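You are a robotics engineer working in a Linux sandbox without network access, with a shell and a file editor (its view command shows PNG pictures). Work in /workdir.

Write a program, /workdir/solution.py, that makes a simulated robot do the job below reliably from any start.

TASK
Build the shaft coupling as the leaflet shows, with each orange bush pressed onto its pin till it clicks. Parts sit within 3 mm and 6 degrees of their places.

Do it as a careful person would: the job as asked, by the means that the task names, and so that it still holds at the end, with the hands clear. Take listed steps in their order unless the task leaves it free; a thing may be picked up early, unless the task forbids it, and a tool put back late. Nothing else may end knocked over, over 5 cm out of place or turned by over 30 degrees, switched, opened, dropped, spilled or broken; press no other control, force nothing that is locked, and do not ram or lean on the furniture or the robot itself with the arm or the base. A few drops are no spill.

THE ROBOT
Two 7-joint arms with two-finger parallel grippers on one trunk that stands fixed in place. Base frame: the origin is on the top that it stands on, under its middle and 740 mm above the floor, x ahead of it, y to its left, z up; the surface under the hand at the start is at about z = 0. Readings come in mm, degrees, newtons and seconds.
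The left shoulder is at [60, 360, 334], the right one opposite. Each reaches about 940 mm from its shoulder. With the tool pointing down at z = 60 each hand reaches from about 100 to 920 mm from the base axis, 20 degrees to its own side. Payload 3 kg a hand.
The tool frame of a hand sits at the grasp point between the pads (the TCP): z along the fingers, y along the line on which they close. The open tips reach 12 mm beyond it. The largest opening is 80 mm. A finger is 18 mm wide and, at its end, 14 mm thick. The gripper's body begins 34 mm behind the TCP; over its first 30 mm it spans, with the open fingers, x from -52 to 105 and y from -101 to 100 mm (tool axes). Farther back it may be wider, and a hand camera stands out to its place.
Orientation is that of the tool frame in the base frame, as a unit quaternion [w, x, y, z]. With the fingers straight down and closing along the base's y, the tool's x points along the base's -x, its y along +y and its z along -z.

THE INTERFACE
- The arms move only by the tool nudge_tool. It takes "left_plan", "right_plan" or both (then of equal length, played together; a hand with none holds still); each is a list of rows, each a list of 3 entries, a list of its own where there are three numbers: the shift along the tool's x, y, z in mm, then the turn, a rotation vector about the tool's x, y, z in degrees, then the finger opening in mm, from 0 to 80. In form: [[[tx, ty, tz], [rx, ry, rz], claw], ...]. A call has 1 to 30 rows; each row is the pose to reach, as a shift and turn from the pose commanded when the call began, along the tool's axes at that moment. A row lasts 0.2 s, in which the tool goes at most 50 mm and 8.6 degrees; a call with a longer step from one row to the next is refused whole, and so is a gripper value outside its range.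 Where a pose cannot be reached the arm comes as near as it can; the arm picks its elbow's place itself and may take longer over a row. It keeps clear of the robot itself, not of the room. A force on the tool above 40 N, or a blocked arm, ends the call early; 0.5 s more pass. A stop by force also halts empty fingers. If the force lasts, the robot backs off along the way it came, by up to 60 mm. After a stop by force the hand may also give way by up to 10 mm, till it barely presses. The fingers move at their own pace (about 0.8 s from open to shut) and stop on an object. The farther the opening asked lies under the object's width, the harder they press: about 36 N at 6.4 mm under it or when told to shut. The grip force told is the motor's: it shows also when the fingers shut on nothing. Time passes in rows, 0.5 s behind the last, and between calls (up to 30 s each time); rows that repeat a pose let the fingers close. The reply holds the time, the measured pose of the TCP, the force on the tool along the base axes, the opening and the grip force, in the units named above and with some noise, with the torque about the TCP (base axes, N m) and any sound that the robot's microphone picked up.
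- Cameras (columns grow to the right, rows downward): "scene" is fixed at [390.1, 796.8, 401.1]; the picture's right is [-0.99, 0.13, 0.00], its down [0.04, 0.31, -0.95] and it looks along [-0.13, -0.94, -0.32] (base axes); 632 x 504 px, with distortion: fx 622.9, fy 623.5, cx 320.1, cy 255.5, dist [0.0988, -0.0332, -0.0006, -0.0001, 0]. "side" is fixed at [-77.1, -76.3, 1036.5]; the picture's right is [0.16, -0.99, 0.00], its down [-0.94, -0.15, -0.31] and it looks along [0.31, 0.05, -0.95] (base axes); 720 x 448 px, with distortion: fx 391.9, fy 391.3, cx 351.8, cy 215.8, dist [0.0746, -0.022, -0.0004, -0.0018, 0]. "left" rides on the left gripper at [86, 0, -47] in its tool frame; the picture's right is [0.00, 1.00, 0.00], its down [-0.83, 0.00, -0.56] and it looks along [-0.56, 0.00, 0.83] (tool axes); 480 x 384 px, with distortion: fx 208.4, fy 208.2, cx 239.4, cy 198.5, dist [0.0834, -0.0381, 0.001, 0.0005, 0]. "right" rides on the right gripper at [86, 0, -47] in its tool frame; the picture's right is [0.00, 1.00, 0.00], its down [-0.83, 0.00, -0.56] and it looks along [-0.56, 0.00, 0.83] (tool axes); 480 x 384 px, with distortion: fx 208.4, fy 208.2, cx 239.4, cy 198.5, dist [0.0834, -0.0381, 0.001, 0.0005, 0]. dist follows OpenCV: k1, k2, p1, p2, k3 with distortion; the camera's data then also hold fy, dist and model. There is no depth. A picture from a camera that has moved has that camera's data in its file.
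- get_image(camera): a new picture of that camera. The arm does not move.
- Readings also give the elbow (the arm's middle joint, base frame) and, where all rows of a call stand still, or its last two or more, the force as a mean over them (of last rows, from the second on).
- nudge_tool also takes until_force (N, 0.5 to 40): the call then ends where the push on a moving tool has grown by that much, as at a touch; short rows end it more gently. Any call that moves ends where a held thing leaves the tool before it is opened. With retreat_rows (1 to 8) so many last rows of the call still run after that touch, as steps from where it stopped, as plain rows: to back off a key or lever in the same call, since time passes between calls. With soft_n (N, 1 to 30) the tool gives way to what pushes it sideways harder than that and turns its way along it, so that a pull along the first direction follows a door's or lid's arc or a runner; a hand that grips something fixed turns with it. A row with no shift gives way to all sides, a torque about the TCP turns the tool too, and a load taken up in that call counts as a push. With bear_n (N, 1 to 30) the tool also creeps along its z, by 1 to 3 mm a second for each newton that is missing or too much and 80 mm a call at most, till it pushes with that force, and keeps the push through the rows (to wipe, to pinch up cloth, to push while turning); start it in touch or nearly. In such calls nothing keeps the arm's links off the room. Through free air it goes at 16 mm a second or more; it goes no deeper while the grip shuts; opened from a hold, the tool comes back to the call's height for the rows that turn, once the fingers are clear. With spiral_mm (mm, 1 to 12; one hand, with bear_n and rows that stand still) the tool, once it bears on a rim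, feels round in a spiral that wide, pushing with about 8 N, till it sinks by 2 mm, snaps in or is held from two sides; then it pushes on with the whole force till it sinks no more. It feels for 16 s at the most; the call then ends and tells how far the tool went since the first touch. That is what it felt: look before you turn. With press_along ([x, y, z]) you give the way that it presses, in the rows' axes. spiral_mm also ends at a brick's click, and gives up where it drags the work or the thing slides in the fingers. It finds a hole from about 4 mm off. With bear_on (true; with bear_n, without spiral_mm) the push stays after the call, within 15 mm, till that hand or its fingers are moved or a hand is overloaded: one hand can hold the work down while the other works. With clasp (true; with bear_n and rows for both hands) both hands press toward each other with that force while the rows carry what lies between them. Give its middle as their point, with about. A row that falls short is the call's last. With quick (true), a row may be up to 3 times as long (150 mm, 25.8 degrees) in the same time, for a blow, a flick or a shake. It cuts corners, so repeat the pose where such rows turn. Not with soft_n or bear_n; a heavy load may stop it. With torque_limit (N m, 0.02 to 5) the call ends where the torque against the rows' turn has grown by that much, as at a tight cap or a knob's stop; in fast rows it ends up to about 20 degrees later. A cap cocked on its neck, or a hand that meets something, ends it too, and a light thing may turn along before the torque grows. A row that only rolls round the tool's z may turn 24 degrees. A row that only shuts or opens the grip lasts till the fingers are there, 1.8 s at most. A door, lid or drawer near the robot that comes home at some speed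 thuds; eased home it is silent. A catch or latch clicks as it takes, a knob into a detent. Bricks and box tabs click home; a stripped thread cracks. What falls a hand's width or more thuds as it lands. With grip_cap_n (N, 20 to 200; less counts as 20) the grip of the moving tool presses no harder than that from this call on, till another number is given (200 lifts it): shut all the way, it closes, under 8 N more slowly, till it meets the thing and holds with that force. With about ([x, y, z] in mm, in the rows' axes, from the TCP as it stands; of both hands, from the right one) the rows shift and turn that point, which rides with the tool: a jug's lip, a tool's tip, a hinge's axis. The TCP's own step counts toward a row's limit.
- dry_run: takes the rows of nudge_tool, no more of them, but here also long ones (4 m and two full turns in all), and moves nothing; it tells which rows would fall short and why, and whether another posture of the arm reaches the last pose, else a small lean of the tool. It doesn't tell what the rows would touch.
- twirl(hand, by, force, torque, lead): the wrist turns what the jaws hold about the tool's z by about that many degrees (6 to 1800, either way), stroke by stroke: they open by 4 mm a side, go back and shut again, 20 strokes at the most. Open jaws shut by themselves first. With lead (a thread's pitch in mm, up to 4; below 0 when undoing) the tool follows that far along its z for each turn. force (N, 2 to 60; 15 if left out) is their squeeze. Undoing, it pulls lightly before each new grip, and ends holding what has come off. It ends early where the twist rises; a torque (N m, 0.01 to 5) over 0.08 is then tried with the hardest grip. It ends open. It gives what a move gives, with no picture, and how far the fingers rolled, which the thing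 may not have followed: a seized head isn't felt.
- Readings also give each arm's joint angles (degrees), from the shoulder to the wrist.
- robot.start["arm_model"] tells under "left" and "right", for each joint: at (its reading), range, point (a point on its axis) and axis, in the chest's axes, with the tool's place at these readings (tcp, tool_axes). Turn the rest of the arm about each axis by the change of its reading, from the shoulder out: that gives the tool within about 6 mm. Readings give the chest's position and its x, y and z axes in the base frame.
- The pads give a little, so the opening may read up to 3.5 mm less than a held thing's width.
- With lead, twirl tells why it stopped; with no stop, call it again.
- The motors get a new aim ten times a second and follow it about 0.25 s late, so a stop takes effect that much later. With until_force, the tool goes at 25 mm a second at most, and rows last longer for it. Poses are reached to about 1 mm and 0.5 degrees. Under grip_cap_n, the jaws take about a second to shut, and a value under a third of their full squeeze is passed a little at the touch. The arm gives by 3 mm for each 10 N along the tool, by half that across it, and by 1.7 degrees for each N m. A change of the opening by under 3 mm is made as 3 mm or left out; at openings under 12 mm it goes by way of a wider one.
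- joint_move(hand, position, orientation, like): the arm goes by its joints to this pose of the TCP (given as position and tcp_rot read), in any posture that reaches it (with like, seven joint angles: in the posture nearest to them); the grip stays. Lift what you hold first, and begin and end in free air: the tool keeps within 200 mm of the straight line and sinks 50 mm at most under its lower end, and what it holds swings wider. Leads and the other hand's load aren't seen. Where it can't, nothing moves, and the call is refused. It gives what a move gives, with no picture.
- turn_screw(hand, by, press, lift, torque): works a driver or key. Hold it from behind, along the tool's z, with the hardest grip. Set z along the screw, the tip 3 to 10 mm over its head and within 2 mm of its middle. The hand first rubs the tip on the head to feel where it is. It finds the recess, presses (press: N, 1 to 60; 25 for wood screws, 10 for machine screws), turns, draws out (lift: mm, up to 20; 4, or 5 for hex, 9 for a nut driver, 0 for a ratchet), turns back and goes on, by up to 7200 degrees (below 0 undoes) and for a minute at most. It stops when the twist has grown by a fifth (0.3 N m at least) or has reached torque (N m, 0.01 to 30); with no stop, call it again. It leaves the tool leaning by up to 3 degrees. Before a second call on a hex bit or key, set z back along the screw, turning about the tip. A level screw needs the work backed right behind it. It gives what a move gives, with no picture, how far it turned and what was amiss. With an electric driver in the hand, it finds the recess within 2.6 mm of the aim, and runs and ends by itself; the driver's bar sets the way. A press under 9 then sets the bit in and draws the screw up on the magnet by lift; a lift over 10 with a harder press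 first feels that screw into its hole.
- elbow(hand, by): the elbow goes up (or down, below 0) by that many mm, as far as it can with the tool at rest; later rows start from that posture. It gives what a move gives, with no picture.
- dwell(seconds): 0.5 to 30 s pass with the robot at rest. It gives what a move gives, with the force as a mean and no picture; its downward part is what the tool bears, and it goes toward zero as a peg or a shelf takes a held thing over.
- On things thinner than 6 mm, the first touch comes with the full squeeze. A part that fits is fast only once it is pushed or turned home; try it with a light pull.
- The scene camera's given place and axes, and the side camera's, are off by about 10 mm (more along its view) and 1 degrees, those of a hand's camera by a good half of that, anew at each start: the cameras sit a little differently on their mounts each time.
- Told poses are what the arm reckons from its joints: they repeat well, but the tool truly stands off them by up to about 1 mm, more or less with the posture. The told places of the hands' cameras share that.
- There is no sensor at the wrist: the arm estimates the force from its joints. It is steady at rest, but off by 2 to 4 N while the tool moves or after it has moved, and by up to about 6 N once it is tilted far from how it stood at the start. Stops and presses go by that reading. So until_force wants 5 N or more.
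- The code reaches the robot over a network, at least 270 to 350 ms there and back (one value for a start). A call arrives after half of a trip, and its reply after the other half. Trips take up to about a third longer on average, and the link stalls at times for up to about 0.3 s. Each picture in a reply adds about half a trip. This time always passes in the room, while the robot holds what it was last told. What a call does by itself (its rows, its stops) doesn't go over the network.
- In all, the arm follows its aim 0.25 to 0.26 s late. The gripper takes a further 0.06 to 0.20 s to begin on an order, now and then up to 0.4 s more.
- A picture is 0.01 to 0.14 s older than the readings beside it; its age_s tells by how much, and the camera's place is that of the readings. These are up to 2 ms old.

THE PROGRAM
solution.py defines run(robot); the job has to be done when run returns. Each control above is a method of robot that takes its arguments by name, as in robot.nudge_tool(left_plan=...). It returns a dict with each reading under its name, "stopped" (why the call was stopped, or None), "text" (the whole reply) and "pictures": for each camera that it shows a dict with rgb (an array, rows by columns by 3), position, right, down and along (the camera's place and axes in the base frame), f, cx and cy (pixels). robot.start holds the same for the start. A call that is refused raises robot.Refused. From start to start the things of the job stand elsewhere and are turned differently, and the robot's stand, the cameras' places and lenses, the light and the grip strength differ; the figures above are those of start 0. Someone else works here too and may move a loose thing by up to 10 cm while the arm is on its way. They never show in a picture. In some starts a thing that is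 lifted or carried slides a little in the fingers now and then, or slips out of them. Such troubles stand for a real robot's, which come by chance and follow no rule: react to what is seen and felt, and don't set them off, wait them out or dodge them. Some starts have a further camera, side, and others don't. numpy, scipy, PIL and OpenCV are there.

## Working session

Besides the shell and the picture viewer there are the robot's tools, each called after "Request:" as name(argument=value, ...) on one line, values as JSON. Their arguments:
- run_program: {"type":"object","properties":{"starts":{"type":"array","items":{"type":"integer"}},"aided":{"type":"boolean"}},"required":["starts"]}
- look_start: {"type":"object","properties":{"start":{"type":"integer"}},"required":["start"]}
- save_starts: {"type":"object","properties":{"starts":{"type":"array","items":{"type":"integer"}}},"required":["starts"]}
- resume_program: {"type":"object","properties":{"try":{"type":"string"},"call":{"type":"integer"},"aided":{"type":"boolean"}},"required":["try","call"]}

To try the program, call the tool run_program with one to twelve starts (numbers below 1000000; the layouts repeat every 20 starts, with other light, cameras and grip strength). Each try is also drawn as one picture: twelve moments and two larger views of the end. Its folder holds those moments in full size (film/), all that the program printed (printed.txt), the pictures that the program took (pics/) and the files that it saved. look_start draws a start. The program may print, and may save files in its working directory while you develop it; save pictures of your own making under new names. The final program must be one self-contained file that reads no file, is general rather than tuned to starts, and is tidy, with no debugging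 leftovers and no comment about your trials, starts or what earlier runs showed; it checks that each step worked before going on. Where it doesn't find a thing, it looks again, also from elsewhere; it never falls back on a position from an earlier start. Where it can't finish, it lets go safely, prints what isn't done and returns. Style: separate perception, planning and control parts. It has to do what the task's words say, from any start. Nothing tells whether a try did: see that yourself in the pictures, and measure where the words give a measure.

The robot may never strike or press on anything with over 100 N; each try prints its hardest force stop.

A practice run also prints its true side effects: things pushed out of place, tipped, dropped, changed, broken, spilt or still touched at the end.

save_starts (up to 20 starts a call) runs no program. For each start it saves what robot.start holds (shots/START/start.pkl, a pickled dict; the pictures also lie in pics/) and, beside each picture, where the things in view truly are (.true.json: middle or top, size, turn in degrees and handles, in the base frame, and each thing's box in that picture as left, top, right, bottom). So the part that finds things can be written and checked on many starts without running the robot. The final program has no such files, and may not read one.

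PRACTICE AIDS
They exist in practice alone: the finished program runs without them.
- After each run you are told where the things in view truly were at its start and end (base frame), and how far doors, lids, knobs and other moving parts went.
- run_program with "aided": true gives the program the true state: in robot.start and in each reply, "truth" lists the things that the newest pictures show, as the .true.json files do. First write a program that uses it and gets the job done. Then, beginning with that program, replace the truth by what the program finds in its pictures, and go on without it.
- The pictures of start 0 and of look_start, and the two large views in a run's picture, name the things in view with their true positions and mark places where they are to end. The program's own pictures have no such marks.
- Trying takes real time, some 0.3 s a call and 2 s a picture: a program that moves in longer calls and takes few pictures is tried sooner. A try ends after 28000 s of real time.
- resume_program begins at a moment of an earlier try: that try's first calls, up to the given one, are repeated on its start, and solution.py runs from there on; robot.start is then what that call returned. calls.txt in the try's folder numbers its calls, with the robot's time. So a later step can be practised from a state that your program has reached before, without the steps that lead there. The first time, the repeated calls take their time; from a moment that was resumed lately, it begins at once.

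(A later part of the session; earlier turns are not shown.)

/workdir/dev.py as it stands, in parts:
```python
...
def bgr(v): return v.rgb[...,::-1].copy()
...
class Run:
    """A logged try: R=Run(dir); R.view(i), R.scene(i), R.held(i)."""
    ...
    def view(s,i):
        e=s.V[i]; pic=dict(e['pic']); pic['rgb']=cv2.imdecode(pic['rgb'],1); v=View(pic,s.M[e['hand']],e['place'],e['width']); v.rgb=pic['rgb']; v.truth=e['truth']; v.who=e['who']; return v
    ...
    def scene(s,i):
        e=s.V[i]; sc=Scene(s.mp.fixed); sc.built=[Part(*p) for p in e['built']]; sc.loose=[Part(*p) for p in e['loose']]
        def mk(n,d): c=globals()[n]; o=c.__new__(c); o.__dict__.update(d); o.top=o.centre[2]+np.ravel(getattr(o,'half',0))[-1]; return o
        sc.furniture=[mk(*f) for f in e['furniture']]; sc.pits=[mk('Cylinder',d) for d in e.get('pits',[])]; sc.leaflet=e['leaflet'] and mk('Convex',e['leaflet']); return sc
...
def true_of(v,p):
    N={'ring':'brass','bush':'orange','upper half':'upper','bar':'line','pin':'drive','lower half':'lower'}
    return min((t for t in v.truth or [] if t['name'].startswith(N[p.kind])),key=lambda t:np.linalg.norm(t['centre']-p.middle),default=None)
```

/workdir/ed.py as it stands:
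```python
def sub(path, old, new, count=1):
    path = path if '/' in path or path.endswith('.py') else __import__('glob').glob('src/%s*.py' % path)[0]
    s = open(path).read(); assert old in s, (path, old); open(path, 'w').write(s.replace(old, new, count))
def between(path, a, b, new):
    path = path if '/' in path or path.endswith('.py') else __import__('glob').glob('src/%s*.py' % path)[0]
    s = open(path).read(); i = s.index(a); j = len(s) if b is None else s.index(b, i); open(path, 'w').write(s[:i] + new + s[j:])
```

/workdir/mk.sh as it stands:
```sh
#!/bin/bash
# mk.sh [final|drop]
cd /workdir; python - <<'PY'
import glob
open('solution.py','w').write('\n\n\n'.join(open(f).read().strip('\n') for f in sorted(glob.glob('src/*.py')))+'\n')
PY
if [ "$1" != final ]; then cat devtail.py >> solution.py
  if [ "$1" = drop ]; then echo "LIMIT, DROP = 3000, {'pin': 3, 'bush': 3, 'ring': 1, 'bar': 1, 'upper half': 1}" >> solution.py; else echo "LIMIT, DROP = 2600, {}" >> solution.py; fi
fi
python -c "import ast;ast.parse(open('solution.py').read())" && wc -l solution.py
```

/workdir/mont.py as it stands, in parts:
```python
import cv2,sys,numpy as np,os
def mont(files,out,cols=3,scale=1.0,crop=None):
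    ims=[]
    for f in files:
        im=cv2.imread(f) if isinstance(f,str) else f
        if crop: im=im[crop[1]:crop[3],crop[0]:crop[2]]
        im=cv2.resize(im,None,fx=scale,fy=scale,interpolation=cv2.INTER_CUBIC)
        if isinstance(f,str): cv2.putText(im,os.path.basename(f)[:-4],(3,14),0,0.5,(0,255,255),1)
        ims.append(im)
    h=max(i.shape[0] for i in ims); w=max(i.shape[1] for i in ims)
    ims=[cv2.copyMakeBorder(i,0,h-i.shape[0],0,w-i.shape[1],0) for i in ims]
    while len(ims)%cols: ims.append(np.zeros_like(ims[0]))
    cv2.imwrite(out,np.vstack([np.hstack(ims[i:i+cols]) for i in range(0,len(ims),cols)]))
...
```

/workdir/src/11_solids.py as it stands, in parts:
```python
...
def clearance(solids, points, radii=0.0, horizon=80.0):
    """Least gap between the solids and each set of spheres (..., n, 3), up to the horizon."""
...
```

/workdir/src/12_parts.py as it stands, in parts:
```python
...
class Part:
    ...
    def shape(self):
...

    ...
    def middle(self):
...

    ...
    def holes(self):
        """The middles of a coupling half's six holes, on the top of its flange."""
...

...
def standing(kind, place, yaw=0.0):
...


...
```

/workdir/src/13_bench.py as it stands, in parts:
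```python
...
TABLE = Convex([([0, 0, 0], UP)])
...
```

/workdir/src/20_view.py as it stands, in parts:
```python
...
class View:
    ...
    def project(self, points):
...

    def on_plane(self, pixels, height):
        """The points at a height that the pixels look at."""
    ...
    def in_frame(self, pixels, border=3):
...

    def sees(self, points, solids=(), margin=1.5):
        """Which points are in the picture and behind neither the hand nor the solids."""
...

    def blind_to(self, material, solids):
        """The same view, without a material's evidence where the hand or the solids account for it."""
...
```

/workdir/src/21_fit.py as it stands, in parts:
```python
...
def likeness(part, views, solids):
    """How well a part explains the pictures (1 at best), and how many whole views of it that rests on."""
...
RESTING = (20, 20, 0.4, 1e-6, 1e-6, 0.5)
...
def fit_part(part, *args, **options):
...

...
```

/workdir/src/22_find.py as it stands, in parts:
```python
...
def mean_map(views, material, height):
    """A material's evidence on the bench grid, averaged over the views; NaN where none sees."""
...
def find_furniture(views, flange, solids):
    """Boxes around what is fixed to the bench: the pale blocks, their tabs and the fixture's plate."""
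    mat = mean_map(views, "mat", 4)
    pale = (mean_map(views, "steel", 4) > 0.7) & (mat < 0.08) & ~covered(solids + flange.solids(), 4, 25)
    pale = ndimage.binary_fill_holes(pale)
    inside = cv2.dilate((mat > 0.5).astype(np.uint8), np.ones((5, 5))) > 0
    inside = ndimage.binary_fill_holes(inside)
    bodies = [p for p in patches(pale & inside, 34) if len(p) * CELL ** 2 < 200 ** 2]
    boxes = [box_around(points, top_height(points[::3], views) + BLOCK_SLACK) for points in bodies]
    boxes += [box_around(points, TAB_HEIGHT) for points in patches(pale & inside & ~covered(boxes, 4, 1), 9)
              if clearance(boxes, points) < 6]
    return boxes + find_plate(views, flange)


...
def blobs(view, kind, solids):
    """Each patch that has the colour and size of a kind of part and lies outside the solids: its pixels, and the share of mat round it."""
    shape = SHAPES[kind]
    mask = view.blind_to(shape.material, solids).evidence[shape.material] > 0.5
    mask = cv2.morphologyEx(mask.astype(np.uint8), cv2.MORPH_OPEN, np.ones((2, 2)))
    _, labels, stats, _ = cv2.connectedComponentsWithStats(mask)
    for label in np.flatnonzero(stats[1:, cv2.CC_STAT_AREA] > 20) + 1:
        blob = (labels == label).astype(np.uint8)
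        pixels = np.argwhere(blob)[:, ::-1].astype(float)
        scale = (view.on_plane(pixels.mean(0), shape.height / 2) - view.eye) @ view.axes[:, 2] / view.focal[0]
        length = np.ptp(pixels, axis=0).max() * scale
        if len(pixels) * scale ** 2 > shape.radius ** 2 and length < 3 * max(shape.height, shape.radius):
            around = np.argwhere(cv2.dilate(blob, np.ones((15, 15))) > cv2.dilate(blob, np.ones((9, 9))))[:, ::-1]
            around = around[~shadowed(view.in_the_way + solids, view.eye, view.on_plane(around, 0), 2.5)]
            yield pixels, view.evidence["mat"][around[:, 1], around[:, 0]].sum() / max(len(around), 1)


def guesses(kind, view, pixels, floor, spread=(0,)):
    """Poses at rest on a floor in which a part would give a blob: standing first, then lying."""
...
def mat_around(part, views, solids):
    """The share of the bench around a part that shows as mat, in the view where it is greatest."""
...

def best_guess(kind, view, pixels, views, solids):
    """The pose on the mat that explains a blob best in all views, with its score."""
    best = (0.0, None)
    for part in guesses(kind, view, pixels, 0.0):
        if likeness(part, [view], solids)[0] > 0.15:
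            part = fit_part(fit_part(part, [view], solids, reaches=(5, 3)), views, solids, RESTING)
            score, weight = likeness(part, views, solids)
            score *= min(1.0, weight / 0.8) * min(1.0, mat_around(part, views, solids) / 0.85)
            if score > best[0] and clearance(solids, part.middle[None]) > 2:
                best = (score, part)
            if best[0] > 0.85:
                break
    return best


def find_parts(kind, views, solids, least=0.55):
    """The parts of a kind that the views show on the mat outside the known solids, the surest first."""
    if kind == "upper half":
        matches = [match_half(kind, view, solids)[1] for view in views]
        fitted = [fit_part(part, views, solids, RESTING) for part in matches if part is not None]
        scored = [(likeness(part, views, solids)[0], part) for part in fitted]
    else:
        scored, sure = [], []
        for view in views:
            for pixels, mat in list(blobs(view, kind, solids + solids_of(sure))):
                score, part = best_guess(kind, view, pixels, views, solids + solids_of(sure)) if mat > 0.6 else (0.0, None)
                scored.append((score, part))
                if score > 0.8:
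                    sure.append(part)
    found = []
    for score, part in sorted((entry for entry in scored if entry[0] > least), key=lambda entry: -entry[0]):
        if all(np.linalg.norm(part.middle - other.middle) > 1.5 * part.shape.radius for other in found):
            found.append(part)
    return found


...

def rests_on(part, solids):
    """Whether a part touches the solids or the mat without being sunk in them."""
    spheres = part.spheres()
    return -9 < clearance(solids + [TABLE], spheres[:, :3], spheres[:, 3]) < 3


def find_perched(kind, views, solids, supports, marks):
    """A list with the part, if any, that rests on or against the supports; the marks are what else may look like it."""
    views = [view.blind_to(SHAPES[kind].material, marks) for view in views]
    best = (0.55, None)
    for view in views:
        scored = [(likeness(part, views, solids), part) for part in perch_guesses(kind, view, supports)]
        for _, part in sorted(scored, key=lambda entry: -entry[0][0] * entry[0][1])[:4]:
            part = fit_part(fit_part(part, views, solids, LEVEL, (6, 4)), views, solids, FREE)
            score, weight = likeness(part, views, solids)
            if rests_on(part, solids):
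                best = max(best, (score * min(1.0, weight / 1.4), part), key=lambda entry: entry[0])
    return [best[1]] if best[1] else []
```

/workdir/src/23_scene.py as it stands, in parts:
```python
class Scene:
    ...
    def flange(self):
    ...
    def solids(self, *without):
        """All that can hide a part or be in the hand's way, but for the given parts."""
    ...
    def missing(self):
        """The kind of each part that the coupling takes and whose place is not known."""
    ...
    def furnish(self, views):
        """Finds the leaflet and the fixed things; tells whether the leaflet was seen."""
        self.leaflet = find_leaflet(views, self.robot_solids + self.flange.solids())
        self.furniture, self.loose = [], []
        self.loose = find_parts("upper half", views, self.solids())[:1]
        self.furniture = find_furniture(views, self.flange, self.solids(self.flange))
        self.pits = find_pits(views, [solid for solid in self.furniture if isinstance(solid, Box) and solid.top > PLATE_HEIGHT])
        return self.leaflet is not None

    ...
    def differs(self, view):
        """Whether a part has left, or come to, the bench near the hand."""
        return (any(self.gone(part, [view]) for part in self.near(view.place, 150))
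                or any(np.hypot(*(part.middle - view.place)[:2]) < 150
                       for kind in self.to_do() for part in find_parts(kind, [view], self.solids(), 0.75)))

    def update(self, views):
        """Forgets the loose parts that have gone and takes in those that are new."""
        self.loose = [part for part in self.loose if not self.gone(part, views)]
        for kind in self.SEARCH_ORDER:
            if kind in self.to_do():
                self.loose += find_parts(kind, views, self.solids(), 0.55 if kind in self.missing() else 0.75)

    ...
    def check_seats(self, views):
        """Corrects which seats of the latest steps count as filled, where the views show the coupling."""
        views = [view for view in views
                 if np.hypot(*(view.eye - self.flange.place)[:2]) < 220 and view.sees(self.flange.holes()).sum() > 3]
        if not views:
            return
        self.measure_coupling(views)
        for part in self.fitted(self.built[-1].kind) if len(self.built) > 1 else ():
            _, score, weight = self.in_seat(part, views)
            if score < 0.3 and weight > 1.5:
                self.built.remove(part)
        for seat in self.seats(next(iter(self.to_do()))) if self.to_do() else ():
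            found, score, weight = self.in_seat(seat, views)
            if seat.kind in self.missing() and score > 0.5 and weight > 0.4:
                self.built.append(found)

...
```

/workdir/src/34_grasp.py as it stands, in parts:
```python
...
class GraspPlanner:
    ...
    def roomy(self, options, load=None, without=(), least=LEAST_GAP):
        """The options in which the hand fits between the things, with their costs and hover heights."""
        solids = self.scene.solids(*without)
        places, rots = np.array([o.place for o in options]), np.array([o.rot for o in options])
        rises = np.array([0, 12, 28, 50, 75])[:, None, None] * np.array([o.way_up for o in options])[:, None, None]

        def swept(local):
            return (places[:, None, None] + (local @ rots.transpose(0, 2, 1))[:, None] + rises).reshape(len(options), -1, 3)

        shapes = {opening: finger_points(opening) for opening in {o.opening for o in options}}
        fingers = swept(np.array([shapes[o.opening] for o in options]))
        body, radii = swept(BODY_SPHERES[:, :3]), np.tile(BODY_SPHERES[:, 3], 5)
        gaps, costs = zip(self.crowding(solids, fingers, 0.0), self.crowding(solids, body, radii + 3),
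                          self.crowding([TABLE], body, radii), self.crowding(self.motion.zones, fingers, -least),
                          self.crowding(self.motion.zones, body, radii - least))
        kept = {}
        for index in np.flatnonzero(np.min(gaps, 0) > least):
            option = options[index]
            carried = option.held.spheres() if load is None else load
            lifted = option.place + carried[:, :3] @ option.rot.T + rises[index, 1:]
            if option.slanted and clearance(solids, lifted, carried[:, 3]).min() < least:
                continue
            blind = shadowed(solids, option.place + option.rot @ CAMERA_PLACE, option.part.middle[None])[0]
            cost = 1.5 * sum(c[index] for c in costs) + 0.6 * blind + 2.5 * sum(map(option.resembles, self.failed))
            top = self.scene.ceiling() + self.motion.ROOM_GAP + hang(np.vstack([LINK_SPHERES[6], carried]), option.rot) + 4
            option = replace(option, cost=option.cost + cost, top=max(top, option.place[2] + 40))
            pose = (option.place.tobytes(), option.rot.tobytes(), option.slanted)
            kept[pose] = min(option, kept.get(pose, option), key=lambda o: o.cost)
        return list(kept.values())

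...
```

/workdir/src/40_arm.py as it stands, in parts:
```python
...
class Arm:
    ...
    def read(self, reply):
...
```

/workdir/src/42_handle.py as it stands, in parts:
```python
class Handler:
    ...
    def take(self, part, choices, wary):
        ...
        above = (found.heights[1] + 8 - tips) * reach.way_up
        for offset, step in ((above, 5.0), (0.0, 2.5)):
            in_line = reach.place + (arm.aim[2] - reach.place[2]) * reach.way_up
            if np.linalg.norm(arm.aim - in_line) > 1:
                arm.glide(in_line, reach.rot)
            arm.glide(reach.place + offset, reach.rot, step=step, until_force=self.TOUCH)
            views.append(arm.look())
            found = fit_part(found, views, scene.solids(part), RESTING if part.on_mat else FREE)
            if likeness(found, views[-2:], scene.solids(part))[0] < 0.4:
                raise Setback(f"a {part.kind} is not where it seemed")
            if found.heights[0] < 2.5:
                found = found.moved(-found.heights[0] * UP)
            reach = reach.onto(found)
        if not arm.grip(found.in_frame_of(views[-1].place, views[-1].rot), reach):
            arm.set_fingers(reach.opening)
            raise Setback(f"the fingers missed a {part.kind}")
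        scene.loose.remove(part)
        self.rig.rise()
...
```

```bash
cd /workdir && python - <<'EOF'
from ed import *
sub('22', '(mean_map(views, "steel", 4) > 0.7)', '(mean_map(views, "steel", 4) > 0.45)')
sub('23', '''        views = [view for view in views
                 if np.hypot(*(view.eye - self.flange.place)[:2]) < 220 and view.sees(self.flange.holes()).sum() > 3]
''', '''        views = [view for view in views if np.hypot(*(view.eye - self.flange.place)[:2]) < 220
                 and view.in_frame(view.project(self.flange.holes())).sum() > 3]
''')
sub('42', '''            if likeness(found, views[-2:], scene.solids(part))[0] < 0.4:
''', '''            if likeness(found, views, scene.solids(part))[0] < 0.45:
''')
sub('34', "0.6 * blind", "1.5 * blind")
EOF
cat > t26.py <<'EOF'
exec(open('dev.py').read())
for d in sorted(glob.glob('runs/017*'))+['runs/013_start25','runs/013_start23']:
    R=Run(d); sc=R.scene(19); V=[R.view(i) for i,e in enumerate(R.V[:20]) if e['who']=='survey']; sc.furnish(V); n=len(sc.pits); sc.update(V)
    print(d[5:],n,sc.missing(),len(sc.loose),' '.join('(%d,%d %dx%dx%d)'%(*b.centre[:2],*2*b.half) for b in sc.furniture if isinstance(b,Box)))
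EOF
python t26.py; ./mk.sh
```

```text
017_start40 7 [] 15 (244,188 85x131x18) (369,240 42x44x32) (244,112 22x26x7) (244,266 22x26x7) (369,208 22x24x7) (369,272 22x24x7) (279,-40 130x110x8)
017_start42 7 [] 15 (295,140 134x84x18) (420,189 44x46x30) (295,62 22x24x7) (295,217 20x24x7) (419,157 20x24x7) (419,222 22x24x7) (330,-89 130x110x8)
017_start43 7 [] 15 (194,240 134x86x18) (319,290 46x44x30) (194,318 22x26x7) (195,162 22x24x7) (320,256 22x26x7) (320,324 22x26x7) (230,9 130x110x8)
017_start44 3 [] 15 (243,239 83x133x18) (369,291 44x44x32) (244,161 20x26x7) (244,316 18x26x7) (368,258 22x26x7) (368,323 20x26x7) (279,10 130x110x8)
017_start47 7 [] 15 (295,240 134x84x16) (419,290 46x44x32) (294,162 22x26x7) (294,317 20x26x7) (420,256 22x26x7) (420,323 20x26x7) (330,9 130x110x8)
017_start50 7 ['pin'] 15 (295,39 132x84x16) (419,88 46x44x30) (293,116 22x24x7) (295,-37 20x24x7) (420,56 18x26x7) (419,122 22x24x7) (330,-190 130x110x8)
017_start56 7 [] 15 (244,291 85x135x18) (369,340 46x44x32) (244,212 22x26x7) (244,369 20x26x7) (368,306 22x26x7) (369,373 20x24x7) (279,59 130x110x8)
017_start58 7 [] 15 (294,240 134x86x18) (420,290 46x46x30) (294,162 22x26x7) (294,317 20x26x7) (420,256 22x26x7) (420,324 22x26x7) (330,10 130x110x8)
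013_start25 7 ['pin'] 14 (295,239 136x84x16) (420,290 46x46x30) (294,316 18x26x7) (295,161 20x24x7) (419,256 22x24x7) (420,323 20x26x7) (330,9 130x110x8)
013_start23 7 ['pin'] 15 (194,240 134x86x18) (319,290 46x44x30) (194,162 22x26x7) (194,317 20x26x7) (319,256 22x24x7) (320,323 20x26x7) (230,9 130x110x8)
2280 solution.py
```

```bash
cd /workdir && cat > t26.py <<'EOF'
exec(open('dev.py').read())
ims=[]
for d in ['runs/017_start50','runs/013_start23','runs/013_start25']:
    R=Run(d); sc=R.scene(19); V=[R.view(i) for i,e in enumerate(R.V[:20]) if e['who']=='survey']; sc.furnish(V); sc.update(V)
    T={tuple(t['centre']):t for v in V for t in v.truth}; V[0].truth=list(T.values()); used=[]
    for p in sc.loose:
        t=true_of(V[0],p); e=np.linalg.norm(t['centre']-p.middle); used+=[t]*int(e<5)
        if e>4: print(d,'phantom',p.kind,p.middle,p.axis,likeness(p,V,sc.solids(p)))
    for t in T.values():
        if t not in used and t['name'].startswith(('drive','orange')):
            p=standing('pin',[*t['centre'][:2],0]); print(' missed',t['name'],t['centre'],[np.round(likeness(p,[v],sc.solids()),2).tolist() for v in V if likeness(p,[v],sc.solids())[1]>0], mat_around(p,V,sc.solids()))
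            for v in [v for v in V if v.in_frame(v.project(p.middle),30)][:4]:
                u=v.project(p.middle).astype(int); im=bgr(v); im2=im.copy(); im2[v.blind_to('dark',sc.solids()).evidence['dark']>.5]=(255,0,255)
                ims.append(cv2.resize(np.vstack([x[u[1]-30:u[1]+30,u[0]-30:u[0]+30] for x in (im,im2)]),None,fx=2,fy=2))
mont(ims,'v/a.png',12,1.0)
EOF
python t26.py
```

```text
runs/017_start50 phantom bar [226.68 110.61  12.9 ] [ 0.58 -0.81  0.07] (np.float64(0.6271129883675909), np.float64(3.9838135863216397))
 missed drive pin [242.0, 77.0, 20.0] [[0.91, 0.28], [1.0, 0.28], [0.9, 0.28], [0.97, 0.25]] 1.0
runs/013_start23 phantom bar [126.51 227.8   12.91] [ 0.5  -0.86  0.07] (np.float64(0.5597888493871872), np.float64(3.7123791992636908))
 missed drive pin [138.0, 194.0, 20.0] [[1.0, 0.26], [0.82, 0.26], [1.0, 0.29]] 1.0
 missed drive pin [336.0, 406.0, 20.0] [[0.6, 1.0], [0.62, 0.9], [0.67, 0.8], [0.79, 0.75], [0.76, 0.77]] 1.0
```

View /workdir/v/a.png

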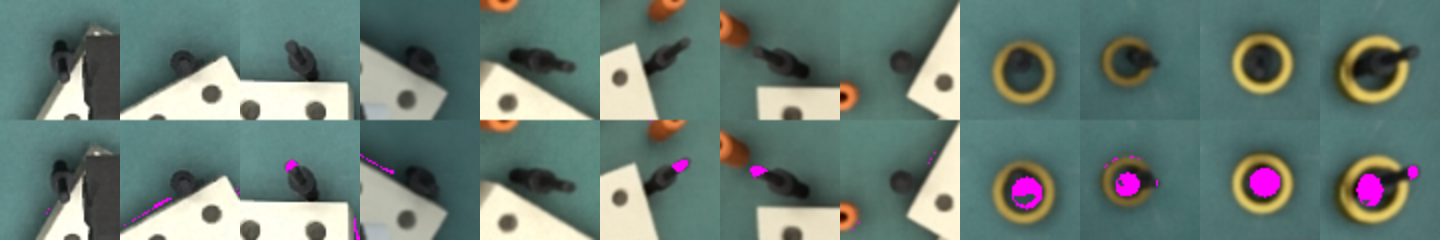

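```bash
cd /workdir && python - <<'EOF'
from ed import *
between('22', 'def rests_on', 'def find_perched', '')
sub('22', 'def best_guess(', '''def rests_on(part, solids):
    """Whether a part touches the solids or the mat without being sunk in them."""
    spheres = part.spheres()
    return clearance(solids + [TABLE], spheres[:, :3]) > -4 and clearance(solids + [TABLE], spheres[:, :3], spheres[:, 3]) < 3


def best_guess(''')
sub('22', "if score > best[0] and clearance(solids, part.middle[None]) > 2:", "if score > best[0] and rests_on(part, solids):")
sub('22', "np.ones((15, 15))) > cv2", "np.ones((25, 25))) > cv2")
sub('22', '''def find_parts(kind, views, solids, least=0.55):
    """The parts of a kind that the views show on the mat outside the known solids, the surest first."""''',
'''def find_parts(kind, views, solids, expected=0):
    """The parts of a kind that the views show on the mat outside the known solids; any beyond those expected must show plainly."""''')
sub('22', '''    for score, part in sorted((entry for entry in scored if entry[0] > least), key=lambda entry: -entry[0]):
        if all(np.linalg.norm(part.middle - other.middle) > 1.5 * part.shape.radius for other in found):
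''', '''    for score, part in sorted(scored, key=lambda entry: -entry[0]):
        if (score > (0.55 if len(found) < expected else 0.75)
                and all(np.linalg.norm(part.middle - other.middle) > 1.5 * part.shape.radius for other in found)):
''')
sub('23', 'find_parts("upper half", views, self.solids())[:1]', 'find_parts("upper half", views, self.solids(), 1)[:1]')
sub('23', "self.solids(), 0.75)))", "self.solids())))")
sub('23', "0.55 if kind in self.missing() else 0.75)", "self.missing().count(kind))")
sub('t26.py', "['runs/017_start50','runs/013_start23','runs/013_start25']", "sorted(glob.glob('runs/017*'))+['runs/013_start23','runs/013_start25','runs/012_start21']")
sub('t26.py', "    T={", "    print(d,len(sc.loose),sc.missing()); T={")
sub('t26.py', "mont(ims", "if ims: mont(ims")
EOF
python t26.py; python t22.py | grep -v '^\[' | cut -c1-200
```

```text
runs/017_start40 15 []
runs/017_start42 15 []
runs/017_start43 15 []
runs/017_start44 15 []
runs/017_start47 15 []
runs/017_start50 15 []
runs/017_start56 15 []
runs/017_start58 15 []
runs/013_start23 15 []
runs/013_start25 14 ['pin']
 missed drive pin [336.0, 406.0, 20.0] [[0.6, 1.0], [0.62, 0.9], [0.67, 0.8], [0.79, 0.75], [0.76, 0.77]] 1.0
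runs/012_start21 15 []
013_start23 [46, 47, 48] 4s [('bar', array([ 506., -157.,   18.]), array([0.69, 1.62]), 462)]
013_start23 [85, 86, 87] 3s [('bar', array([ 523., -143.,   10.]), array([0.68, 1.32]), 449)]
013_start23 [100, 101, 102] 4s [('bar', array([ 531., -142.,    6.]), array([0.83, 1.  ]), 448)]
013_start23 [103, 104, 105] 4s [('bar', array([ 532., -142.,    7.]), array([0.89, 1.  ]), 449)]
013_start23 [106, 107, 108] 4s [('bar', array([ 532., -141.,    9.]), array([0.88, 1.  ]), 448)]
013_start23 [109, 110, 111] 4s [('bar', array([ 523., -115.,    3.]), array([1.  , 0.81]), 422)]
013_start23 [112, 113, 114] 4s [('bar', array([ 519., -146.,   15.]), array([0.7 , 1.29]), 452)]
013_start23 [115, 116, 117] 4s [('bar', array([520., -82.,  -0.]), array([0.93, 0.89]), 389)]
013_start23 [3, 4, 5] 5s [('bar', array([538.,  -1.,  10.]), array([0.83, 1.  ]), 310)]
```

```bash
cd /workdir && cat > t27.py <<'EOF'
exec(open('dev.py').read())
R=Run('013_start25'); sc=R.scene(19); V=[R.view(i) for i,e in enumerate(R.V[:20]) if e['who']=='survey']; sc.furnish(V); sc.update(V)
print([p.place for p in sc.loose if p.kind=='ring']); S=sc.solids()
for v in V:
    for px,mat in blobs(v,'pin',S):
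        c=v.on_plane(px.mean(0),10)
        if np.hypot(c[0]-336,c[1]-406)<30:
            print(c,len(px),round(mat,2))
            for p in guesses('pin',v,px,0.):
                l0=likeness(p,[v],S)[0]; p=fit_part(fit_part(p,[v],S,reaches=(5,3)),V,S,RESTING); print('   ',round(l0,2),p.middle,p.upright,np.round(likeness(p,V,S),2),rests_on(p,S))
EOF
python t27.py
```

```text
[array([342.26, 408.82,   0.34])]
[342.36 411.49  10.  ] 137 0.98
    0.35 [342.6  413.62  20.  ] True [0.18 4.47] True
    0.33 [340.9  413.92   9.33] False [0.38 3.5 ] True
    0.51 [341.86 412.03   9.26] False [0.48 3.46] True
[342.61 409.3   10.  ] 104 0.96
    0.2 [350.5  406.56  19.93] True [0.04 4.12] True
    0.36 [340.19 412.3    9.03] False [0.3 3.7] True
    0.31 [336.39 408.28   9.23] False [0.46 3.77] True
[341.48 410.25  10.  ] 170 0.96
    0.69 [337.82 411.86  19.99] True [0.37 4.43] True
    0.63 [334.94 410.4    9.32] False [0.44 3.53] True
    0.58 [340.6  411.43   9.23] False [0.45 3.48] True
[340.23 404.89  10.  ] 155 0.97
    0.38 [330.29 393.31  20.  ] True [0.15 4.15] True
    0.52 [345.43 404.71   9.25] False [0.49 3.58] True
    0.51 [334.32 406.86   9.25] False [0.41 3.57] True
[343.51 406.2   10.  ] 155 0.99
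    0.29 [348.62 399.87  19.99] True [0.12 4.18] True
    0.34 [337.15 404.34   9.14] False [0.41 3.71] True
    0.28 [336.5  409.17   9.24] False [0.46 3.7 ] True
```

```bash
cd /workdir && ls && wc -l src/* && cat src/00_head* src/10_geometry* src/11_solids* src/12_parts* src/13_bench*
```

```text
bak
dev.py
devtail.py
ed.py
lib0.py
mk.sh
mont.py
pics
runs
shots
sm.py
solution.py
src
start0
t1.py
t10.py
t11.py
t12.py
t13.py
t14.py
t15.py
t16.py
t17.py
t18.py
t19.py
t2.py
t20.py
t21.py
t22.py
t23.py
t24.py
t25.py
t26.py
t27.py
t3.py
t4.py
t5.py
t6.py
t7.py
t8.py
t9.py
t_cal.py
t_crop.py
t_kin.py
t_show.py
truth.py
v
x1.py
x2.py
x3.py
x4.py
x5.py
x6.py
x7.py
x_collect.py
x_ranked.py
    20 src/00_head.py
    64 src/10_geometry.py
    94 src/11_solids.py
   146 src/12_parts.py
    24 src/13_bench.py
   141 src/20_view.py
   189 src/21_fit.py
   254 src/22_find.py
   167 src/23_scene.py
    64 src/30_kin.py
    35 src/32_body.py
   132 src/33_motion.py
   292 src/34_grasp.py
   191 src/40_arm.py
    93 src/41_survey.py
   147 src/42_handle.py
   122 src/43_job.py
  2175 total
"""Builds the pin-and-bush shaft coupling of the leaflet.

Order of work: brass ring over the spigot, six drive pins, six bushes pressed
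till they click, upper half over the bushes, line-up bar through both halves.

The file has four parts: geometry, perception, planning and control.
Lengths are in mm, forces in N, and angles in radians unless a name says "deg".
"""
from collections import Counter
from copy import copy
from dataclasses import dataclass, replace
from enum import Enum
from itertools import chain, islice

import cv2
import numpy as np
from scipy import ndimage
from scipy.sparse.csgraph import dijkstra
from scipy.spatial.transform import Rotation

# =============================================================================
# Geometry
# =============================================================================

HANDS = ("left", "right")
SIDE, OTHER = {"left": 1, "right": -1}, {"left": "right", "right": "left"}
UP = np.array([0.0, 0.0, 1.0])
DOWN_POSE = np.diag([-1.0, 1.0, -1.0])


def unit(v):
    v = np.asarray(v, float)
    return v / np.maximum(np.linalg.norm(v, axis=-1, keepdims=True), 1e-12)


def wrap(angle, period=2 * np.pi):
    return (angle + period / 2) % period - period / 2


def axis_turn(angle, axis):
    """Rotation matrices about x (0), y (1) or z (2), for any array of angles."""
    angle = np.asarray(angle, float)
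    i, j = (axis + 1) % 3, (axis + 2) % 3
    out = np.zeros(angle.shape + (3, 3))
    out[..., axis, axis] = 1
    out[..., i, i] = out[..., j, j] = np.cos(angle)
    out[..., j, i] = np.sin(angle)
    out[..., i, j] = -out[..., j, i]
    return out


def rotvec_matrix(vector):
    return Rotation.from_rotvec(vector).as_matrix()


def matrix_rotvec(matrix):
    return Rotation.from_matrix(matrix).as_rotvec()


def tool_pose(yaw=0.0, pitch=0.0):
    """Fingers down, turned about the vertical; pitch above 0 lowers the camera's side."""
    return axis_turn(yaw, 2) @ axis_turn(-np.asarray(pitch, float), 1) @ DOWN_POSE


def yaw_of(rot):
    return np.arctan2(-rot[0, 1], rot[1, 1])


def frame_along(axis):
    """A rotation whose z is the given axis: the shortest turn from the vertical."""
    cross = np.cross(UP, axis)
    sine = np.linalg.norm(cross)
    if sine < 1e-9:
        return np.eye(3) if axis[2] > 0 else np.diag([1.0, -1.0, -1.0])
    return rotvec_matrix(cross / sine * np.arctan2(sine, axis[2]))


def heading(angle):
    angle = np.asarray(angle, float)
    return np.stack([np.cos(angle), np.sin(angle), np.zeros_like(angle)], -1)


def yaw_about_z(rot):
    return np.arctan2(rot[1, 0], rot[0, 0])

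class Convex:
    """The space behind a set of planes (point, outward normal)."""

    def __init__(self, planes, centre=(0, 0, 0), reach=np.inf):
        self.normals = unit([normal for _, normal in planes])
        self.offsets = np.einsum("ij,ij->i", self.normals, np.array([p for p, _ in planes], float))
        self.centre, self.reach = np.asarray(centre, float), reach

    def distance(self, points):
        return (points @ self.normals.T - self.offsets).max(-1)

    def crossing(self, eye, rays, margin=0.0):
        """Where each line eye + t * ray enters and leaves the solid, as values of t."""
        slope = rays @ self.normals.T
        t = (self.offsets + margin - self.normals @ eye) / np.where(np.abs(slope) < 1e-9, 1e-9, slope)
        return np.where(slope <= -1e-9, t, -np.inf).max(-1), np.where(slope > -1e-9, t, np.inf).min(-1)


class Box(Convex):
    """An upright box."""

    def __init__(self, centre, size, z_range, yaw=0.0):
        centre = np.array([centre[0], centre[1], np.mean(z_range)])
        self.half = np.array([size[0], size[1], z_range[1] - z_range[0]]) / 2
        self.rot, self.top = axis_turn(yaw, 2), z_range[1]
        planes = [(centre + s * half * axis, s * axis) for half, axis in zip(self.half, self.rot.T) for s in (-1, 1)]
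        super().__init__(planes, centre, np.linalg.norm(self.half))

    def distance(self, points):
        out = np.abs((points - self.centre) @ self.rot) - self.half
        return np.linalg.norm(np.maximum(out, 0), axis=-1) + np.minimum(out.max(-1), 0)


class Cylinder:
    """A flat-ended cylinder between two points."""

    def __init__(self, a, b, radius):
        a, b = np.asarray(a, float), np.asarray(b, float)
        self.centre, self.axis = (a + b) / 2, unit(b - a)
        self.half, self.radius = np.linalg.norm(b - a) / 2, radius
        self.reach, self.top = np.hypot(self.half, radius), max(a[2], b[2])

    def distance(self, points):
        offset = points - self.centre
        along = offset @ self.axis
        side = np.sqrt(np.maximum((offset ** 2).sum(-1) - along ** 2, 0)) - self.radius
        end = np.abs(along) - self.half
        return np.hypot(np.maximum(side, 0), np.maximum(end, 0)) + np.minimum(np.maximum(side, end), 0)

    def crossing(self, eye, rays, margin=0.0):
        offset = eye - self.centre
        height, climb = offset @ self.axis, rays @ self.axis
        a = np.maximum((rays ** 2).sum(-1) - climb ** 2, 1e-9)
        b = rays @ offset - climb * height
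        square = b * b - a * (offset @ offset - height ** 2 - (self.radius + margin) ** 2)
        root = np.sqrt(np.maximum(square, 0))
        climb = np.where(np.abs(climb) < 1e-9, 1e-9, climb)
        middle, span = -height / climb, (self.half + margin) / np.abs(climb)
        enter = np.where(square > 0, np.maximum((-b - root) / a, middle - span), np.inf)
        return enter, np.minimum((root - b) / a, middle + span)


def sphere_chain(a, b, radius, count):
    return [[*p, radius] for p in np.linspace(a, b, count)]


def clearance(solids, points, radii=0.0, horizon=80.0):
    """Least gap between the solids and each set of spheres (..., n, 3), up to the horizon."""
    flat = points.reshape(-1, 3)
    slack = horizon + np.max(radii)
    low, high = flat.min(0) - slack, flat.max(0) + slack
    gap = np.full(points.shape[:-2], horizon)
    for solid in solids:
        if np.all(solid.centre + solid.reach > low) and np.all(solid.centre - solid.reach < high):
            gap = np.minimum(gap, (solid.distance(points) - radii).min(-1))
    return gap


def shadowed(solids, eye, points, margin=0.0, depth=1.0):
    """Which points (n, 3) have one of the solids between them and the eye."""
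    hidden = np.zeros(len(points), bool)
    if len(points) == 0 or len(solids) == 0:
        return hidden
    rays = points - eye
    middle = unit(rays.mean(0))
    spread = np.arccos(np.clip(unit(rays) @ middle, -1, 1)).max()
    towards = np.array([solid.centre for solid in solids]) - eye
    size = (np.array([solid.reach for solid in solids]) + 2 * abs(margin)) / np.linalg.norm(towards, axis=1)
    apart = np.arccos(np.clip(unit(towards) @ middle, -1, 1))
    for index in np.flatnonzero((size >= 1) | (apart < spread + np.arcsin(np.minimum(size, 1)))):
        enter, leave = solids[index].crossing(eye, rays, margin)
        hidden |= (enter < leave) & (enter < depth) & (leave > 0)
    return hidden

@dataclass(frozen=True)
class Shape:
    """A turned part: its sections (radius, from, to) along its axis, from its foot up."""

    material: str
    sections: tuple
    bevel: float = 1.0
    bore: float = 0.0
    holes: float = 0.0

    @property
    def height(self):
        return self.sections[-1][2]

    @property
    def radius(self):
        return max(radius for radius, _, _ in self.sections)

    @property
    def rise(self):
        """By how much its axis climbs when it lies on its side."""
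        return max(np.arctan2(radius - self.sections[0][0], start) for radius, start, _ in self.sections)

    @property
    def safe_lean(self):
        """A lean from which it surely settles on its foot."""
        return 0.6 * np.arctan2(self.sections[0][0], self.height / 2)


SHAPES = {
    "lower half": Shape("steel", ((50.0, 0.0, 50.0),), holes=6.0),
    "ring": Shape("brass", ((21.0, 0.0, 8.0),), bevel=0.4, bore=15.0),
    "pin": Shape("dark", ((6.0, 0.0, 15.0), (8.5, 15.0, 22.0), (4.0, 22.0, 40.0)), bevel=1.2),
    "bush": Shape("orange", ((9.5, 0.0, 18.0),), bevel=1.4, bore=4.3),
    "upper half": Shape("steel", ((49.5, 0.0, 18.0), (20.5, 18.0, 44.0)), bore=9.8, holes=10.1),
    "bar": Shape("dark", ((9.5, 0.0, 75.0), (15.0, 75.0, 93.0))),
}
HOLE_CIRCLE, HOLE_PITCH = 34.75, np.pi / 3
STEPS = {"ring": 1, "pin": 6, "bush": 6, "upper half": 1, "bar": 1}
# Height of each part's foot when it is home, how far above that it first meets its seat,
# and within how much of home a light push has to end for the part to be in.
SEATS = {"ring": (50.0, 3.0, 1.6), "pin": (35.0, 15.0, 6.0), "bush": (57.0, 18.0, 7.0),
         "upper half": (58.0, 17.0, 3.5), "bar": (27.0, 75.0, 9.0)}
LEAFLET_SIZE = (420.0, 195.0, 268.0)
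PLATE_SIZE = (130.0, 110.0)
TAB_HEIGHT, PLATE_HEIGHT, BOLT_HEIGHT, BOLT_INSET, BLOCK_SLACK = 7.0, 8.0, 16.0, 11.0, 2.0


@dataclass(eq=False)
class Part:
    """A part with the place of its foot; the z of its frame is its axis."""

    kind: str
    place: np.ndarray
    rot: np.ndarray

    @property
    def shape(self):
        return SHAPES[self.kind]

    @property
    def axis(self):
        return self.rot[:, 2]

    @property
    def middle(self):
        return self.along(self.shape.height / 2)

    @property
    def upright(self):
        return self.axis[2] > np.cos(np.radians(20))

    @property
    def on_mat(self):
        """Whether it stands squarely on the mat."""
        return self.axis[2] > np.cos(np.radians(2)) and abs(self.place[2]) < 2

    @property
    def heights(self):
        """The heights of its lowest and its highest point."""
        lean = np.hypot(*self.axis[:2])
        rims = [self.along(end)[2] + side * radius * lean for radius, *ends in self.shape.sections for end in ends for side in (-1, 1)]
        return min(rims), max(rims)

    def along(self, height):
        return self.place + height * self.axis

    def to_base(self, points):
        return self.place + points @ self.rot.T

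    def holes(self):
        """The middles of a coupling half's six holes, on the top of its flange."""
        return self.to_base(HOLE_CIRCLE * heading(np.arange(6) * HOLE_PITCH) + self.shape.sections[0][2] * UP)

    def pits(self):
        """Discs over a coupling half's holes and bore, which look as dark as a pin."""
        bore = self.along(self.shape.height)
        return [Cylinder(hole - UP, hole, self.shape.holes) for hole in self.holes()] + [Cylinder(bore - UP, bore + 8 * (self.kind == "lower half") * UP, 10)]

    def spheres(self):
        """Spheres (x, y, z, radius) that wrap the part."""
        spheres = []
        for radius, low, high in self.shape.sections:
            if radius < 16:
                spheres += sphere_chain(self.along(low + radius / 2), self.along(high), radius + 1, int((high - low) / radius) + 2)
            else:
                size = max((high - low) / 2, 7)
                ring = (radius - size + 2) * heading(np.arange(12) * np.pi / 6) + (low + high) / 2 * UP
                spheres += [[*point, size + 1] for point in self.to_base(ring)]
        return np.array(spheres)

    def solids(self):
        if self.kind == "ring":
            corners = self.to_base(18.3 * heading(np.linspace(0, 2 * np.pi, 11)) + 4 * UP)
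            return [Cylinder(1.1 * a - 0.1 * b, 1.1 * b - 0.1 * a, 4.2) for a, b in zip(corners, corners[1:])]
        return [Cylinder(self.along(a), self.along(b), radius) for radius, a, b in self.shape.sections]

    def moved(self, shift=np.zeros(3), turn=np.eye(3), pivot=None):
        pivot = self.middle if pivot is None else pivot
        return Part(self.kind, pivot + shift + turn @ (self.place - pivot), turn @ self.rot)

    def in_frame_of(self, place, rot):
        """The part in the frame of a tool at that pose."""
        return Part(self.kind, (self.place - place) @ rot, rot.T @ self.rot)

    def seen_from(self, place, rot):
        """The reverse: a part given in the tool frame, in the base frame."""
        return Part(self.kind, place + rot @ self.place, rot @ self.rot)


def standing(kind, place, yaw=0.0):
    return Part(kind, np.array(place, float), axis_turn(yaw, 2))


def lying(kind, place, bearing):
    """A part at rest on its side, its middle above a place and its axis along a bearing."""
    shape = SHAPES[kind]
    foot, rise = shape.sections[0][0], shape.rise
    axis = np.cos(rise) * heading(bearing) + np.sin(rise) * UP
    back = shape.height / 2 * np.cos(rise) * heading(bearing)
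    return Part(kind, np.asarray(place, float) - back + foot * np.cos(rise) * UP, frame_along(axis))


def solids_of(parts):
    return [solid for part in parts for solid in part.solids()]

# The parts of the robot that do not move: the two arm bases and the camera mast.
MAST = [Cylinder([0, 0, 0], [0, 0, 72], 51), Cylinder([0, 0, 0], [0, 0, 92], 36), Box([-26, 0], [200, 52], (88, 108)),
        Cylinder([0, 0, 100], [-150, 0, 900], 21), Box([-150, 0], [260, 300], (820, 1100))]


def arm_base(shoulder):
    x, y, z = shoulder
    return [Cylinder([x, y, 0], [x, y, z], 58), Cylinder([x, y, 0], [x, y, 60], 65), Cylinder([x, y, 0], [x, y, 30], 72),
            Box([x - 75, y], [160, 194], (0, 20)), Box([x - 65, y], [130, 150], (0, 100)), Box([x - 55, y], [110, 124], (0, 140))]


def keep_out(shoulder):
    """The zone round an arm's base that the robot does not let a hand enter."""
    x, y, _ = shoulder
    return [Cylinder([x, y, 42], [x, y, 140], 104.5), Cylinder([x, y, 0], [x, y, 42], 80)]


TABLE = Convex([([0, 0, 0], UP)])
WALL = Convex([([740, 0, 0], [-1, 0, 0])])
# No loose part stands higher than this; a travelling hand keeps above it.
PARTS_HEIGHT = 96.0
# Holds the leaflet wherever it stands, until it has been seen.
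LEAFLET_ZONE = Convex([([400, 0, 0], [-1, 0, 0.6]), ([0, 0, 268], UP)])
```

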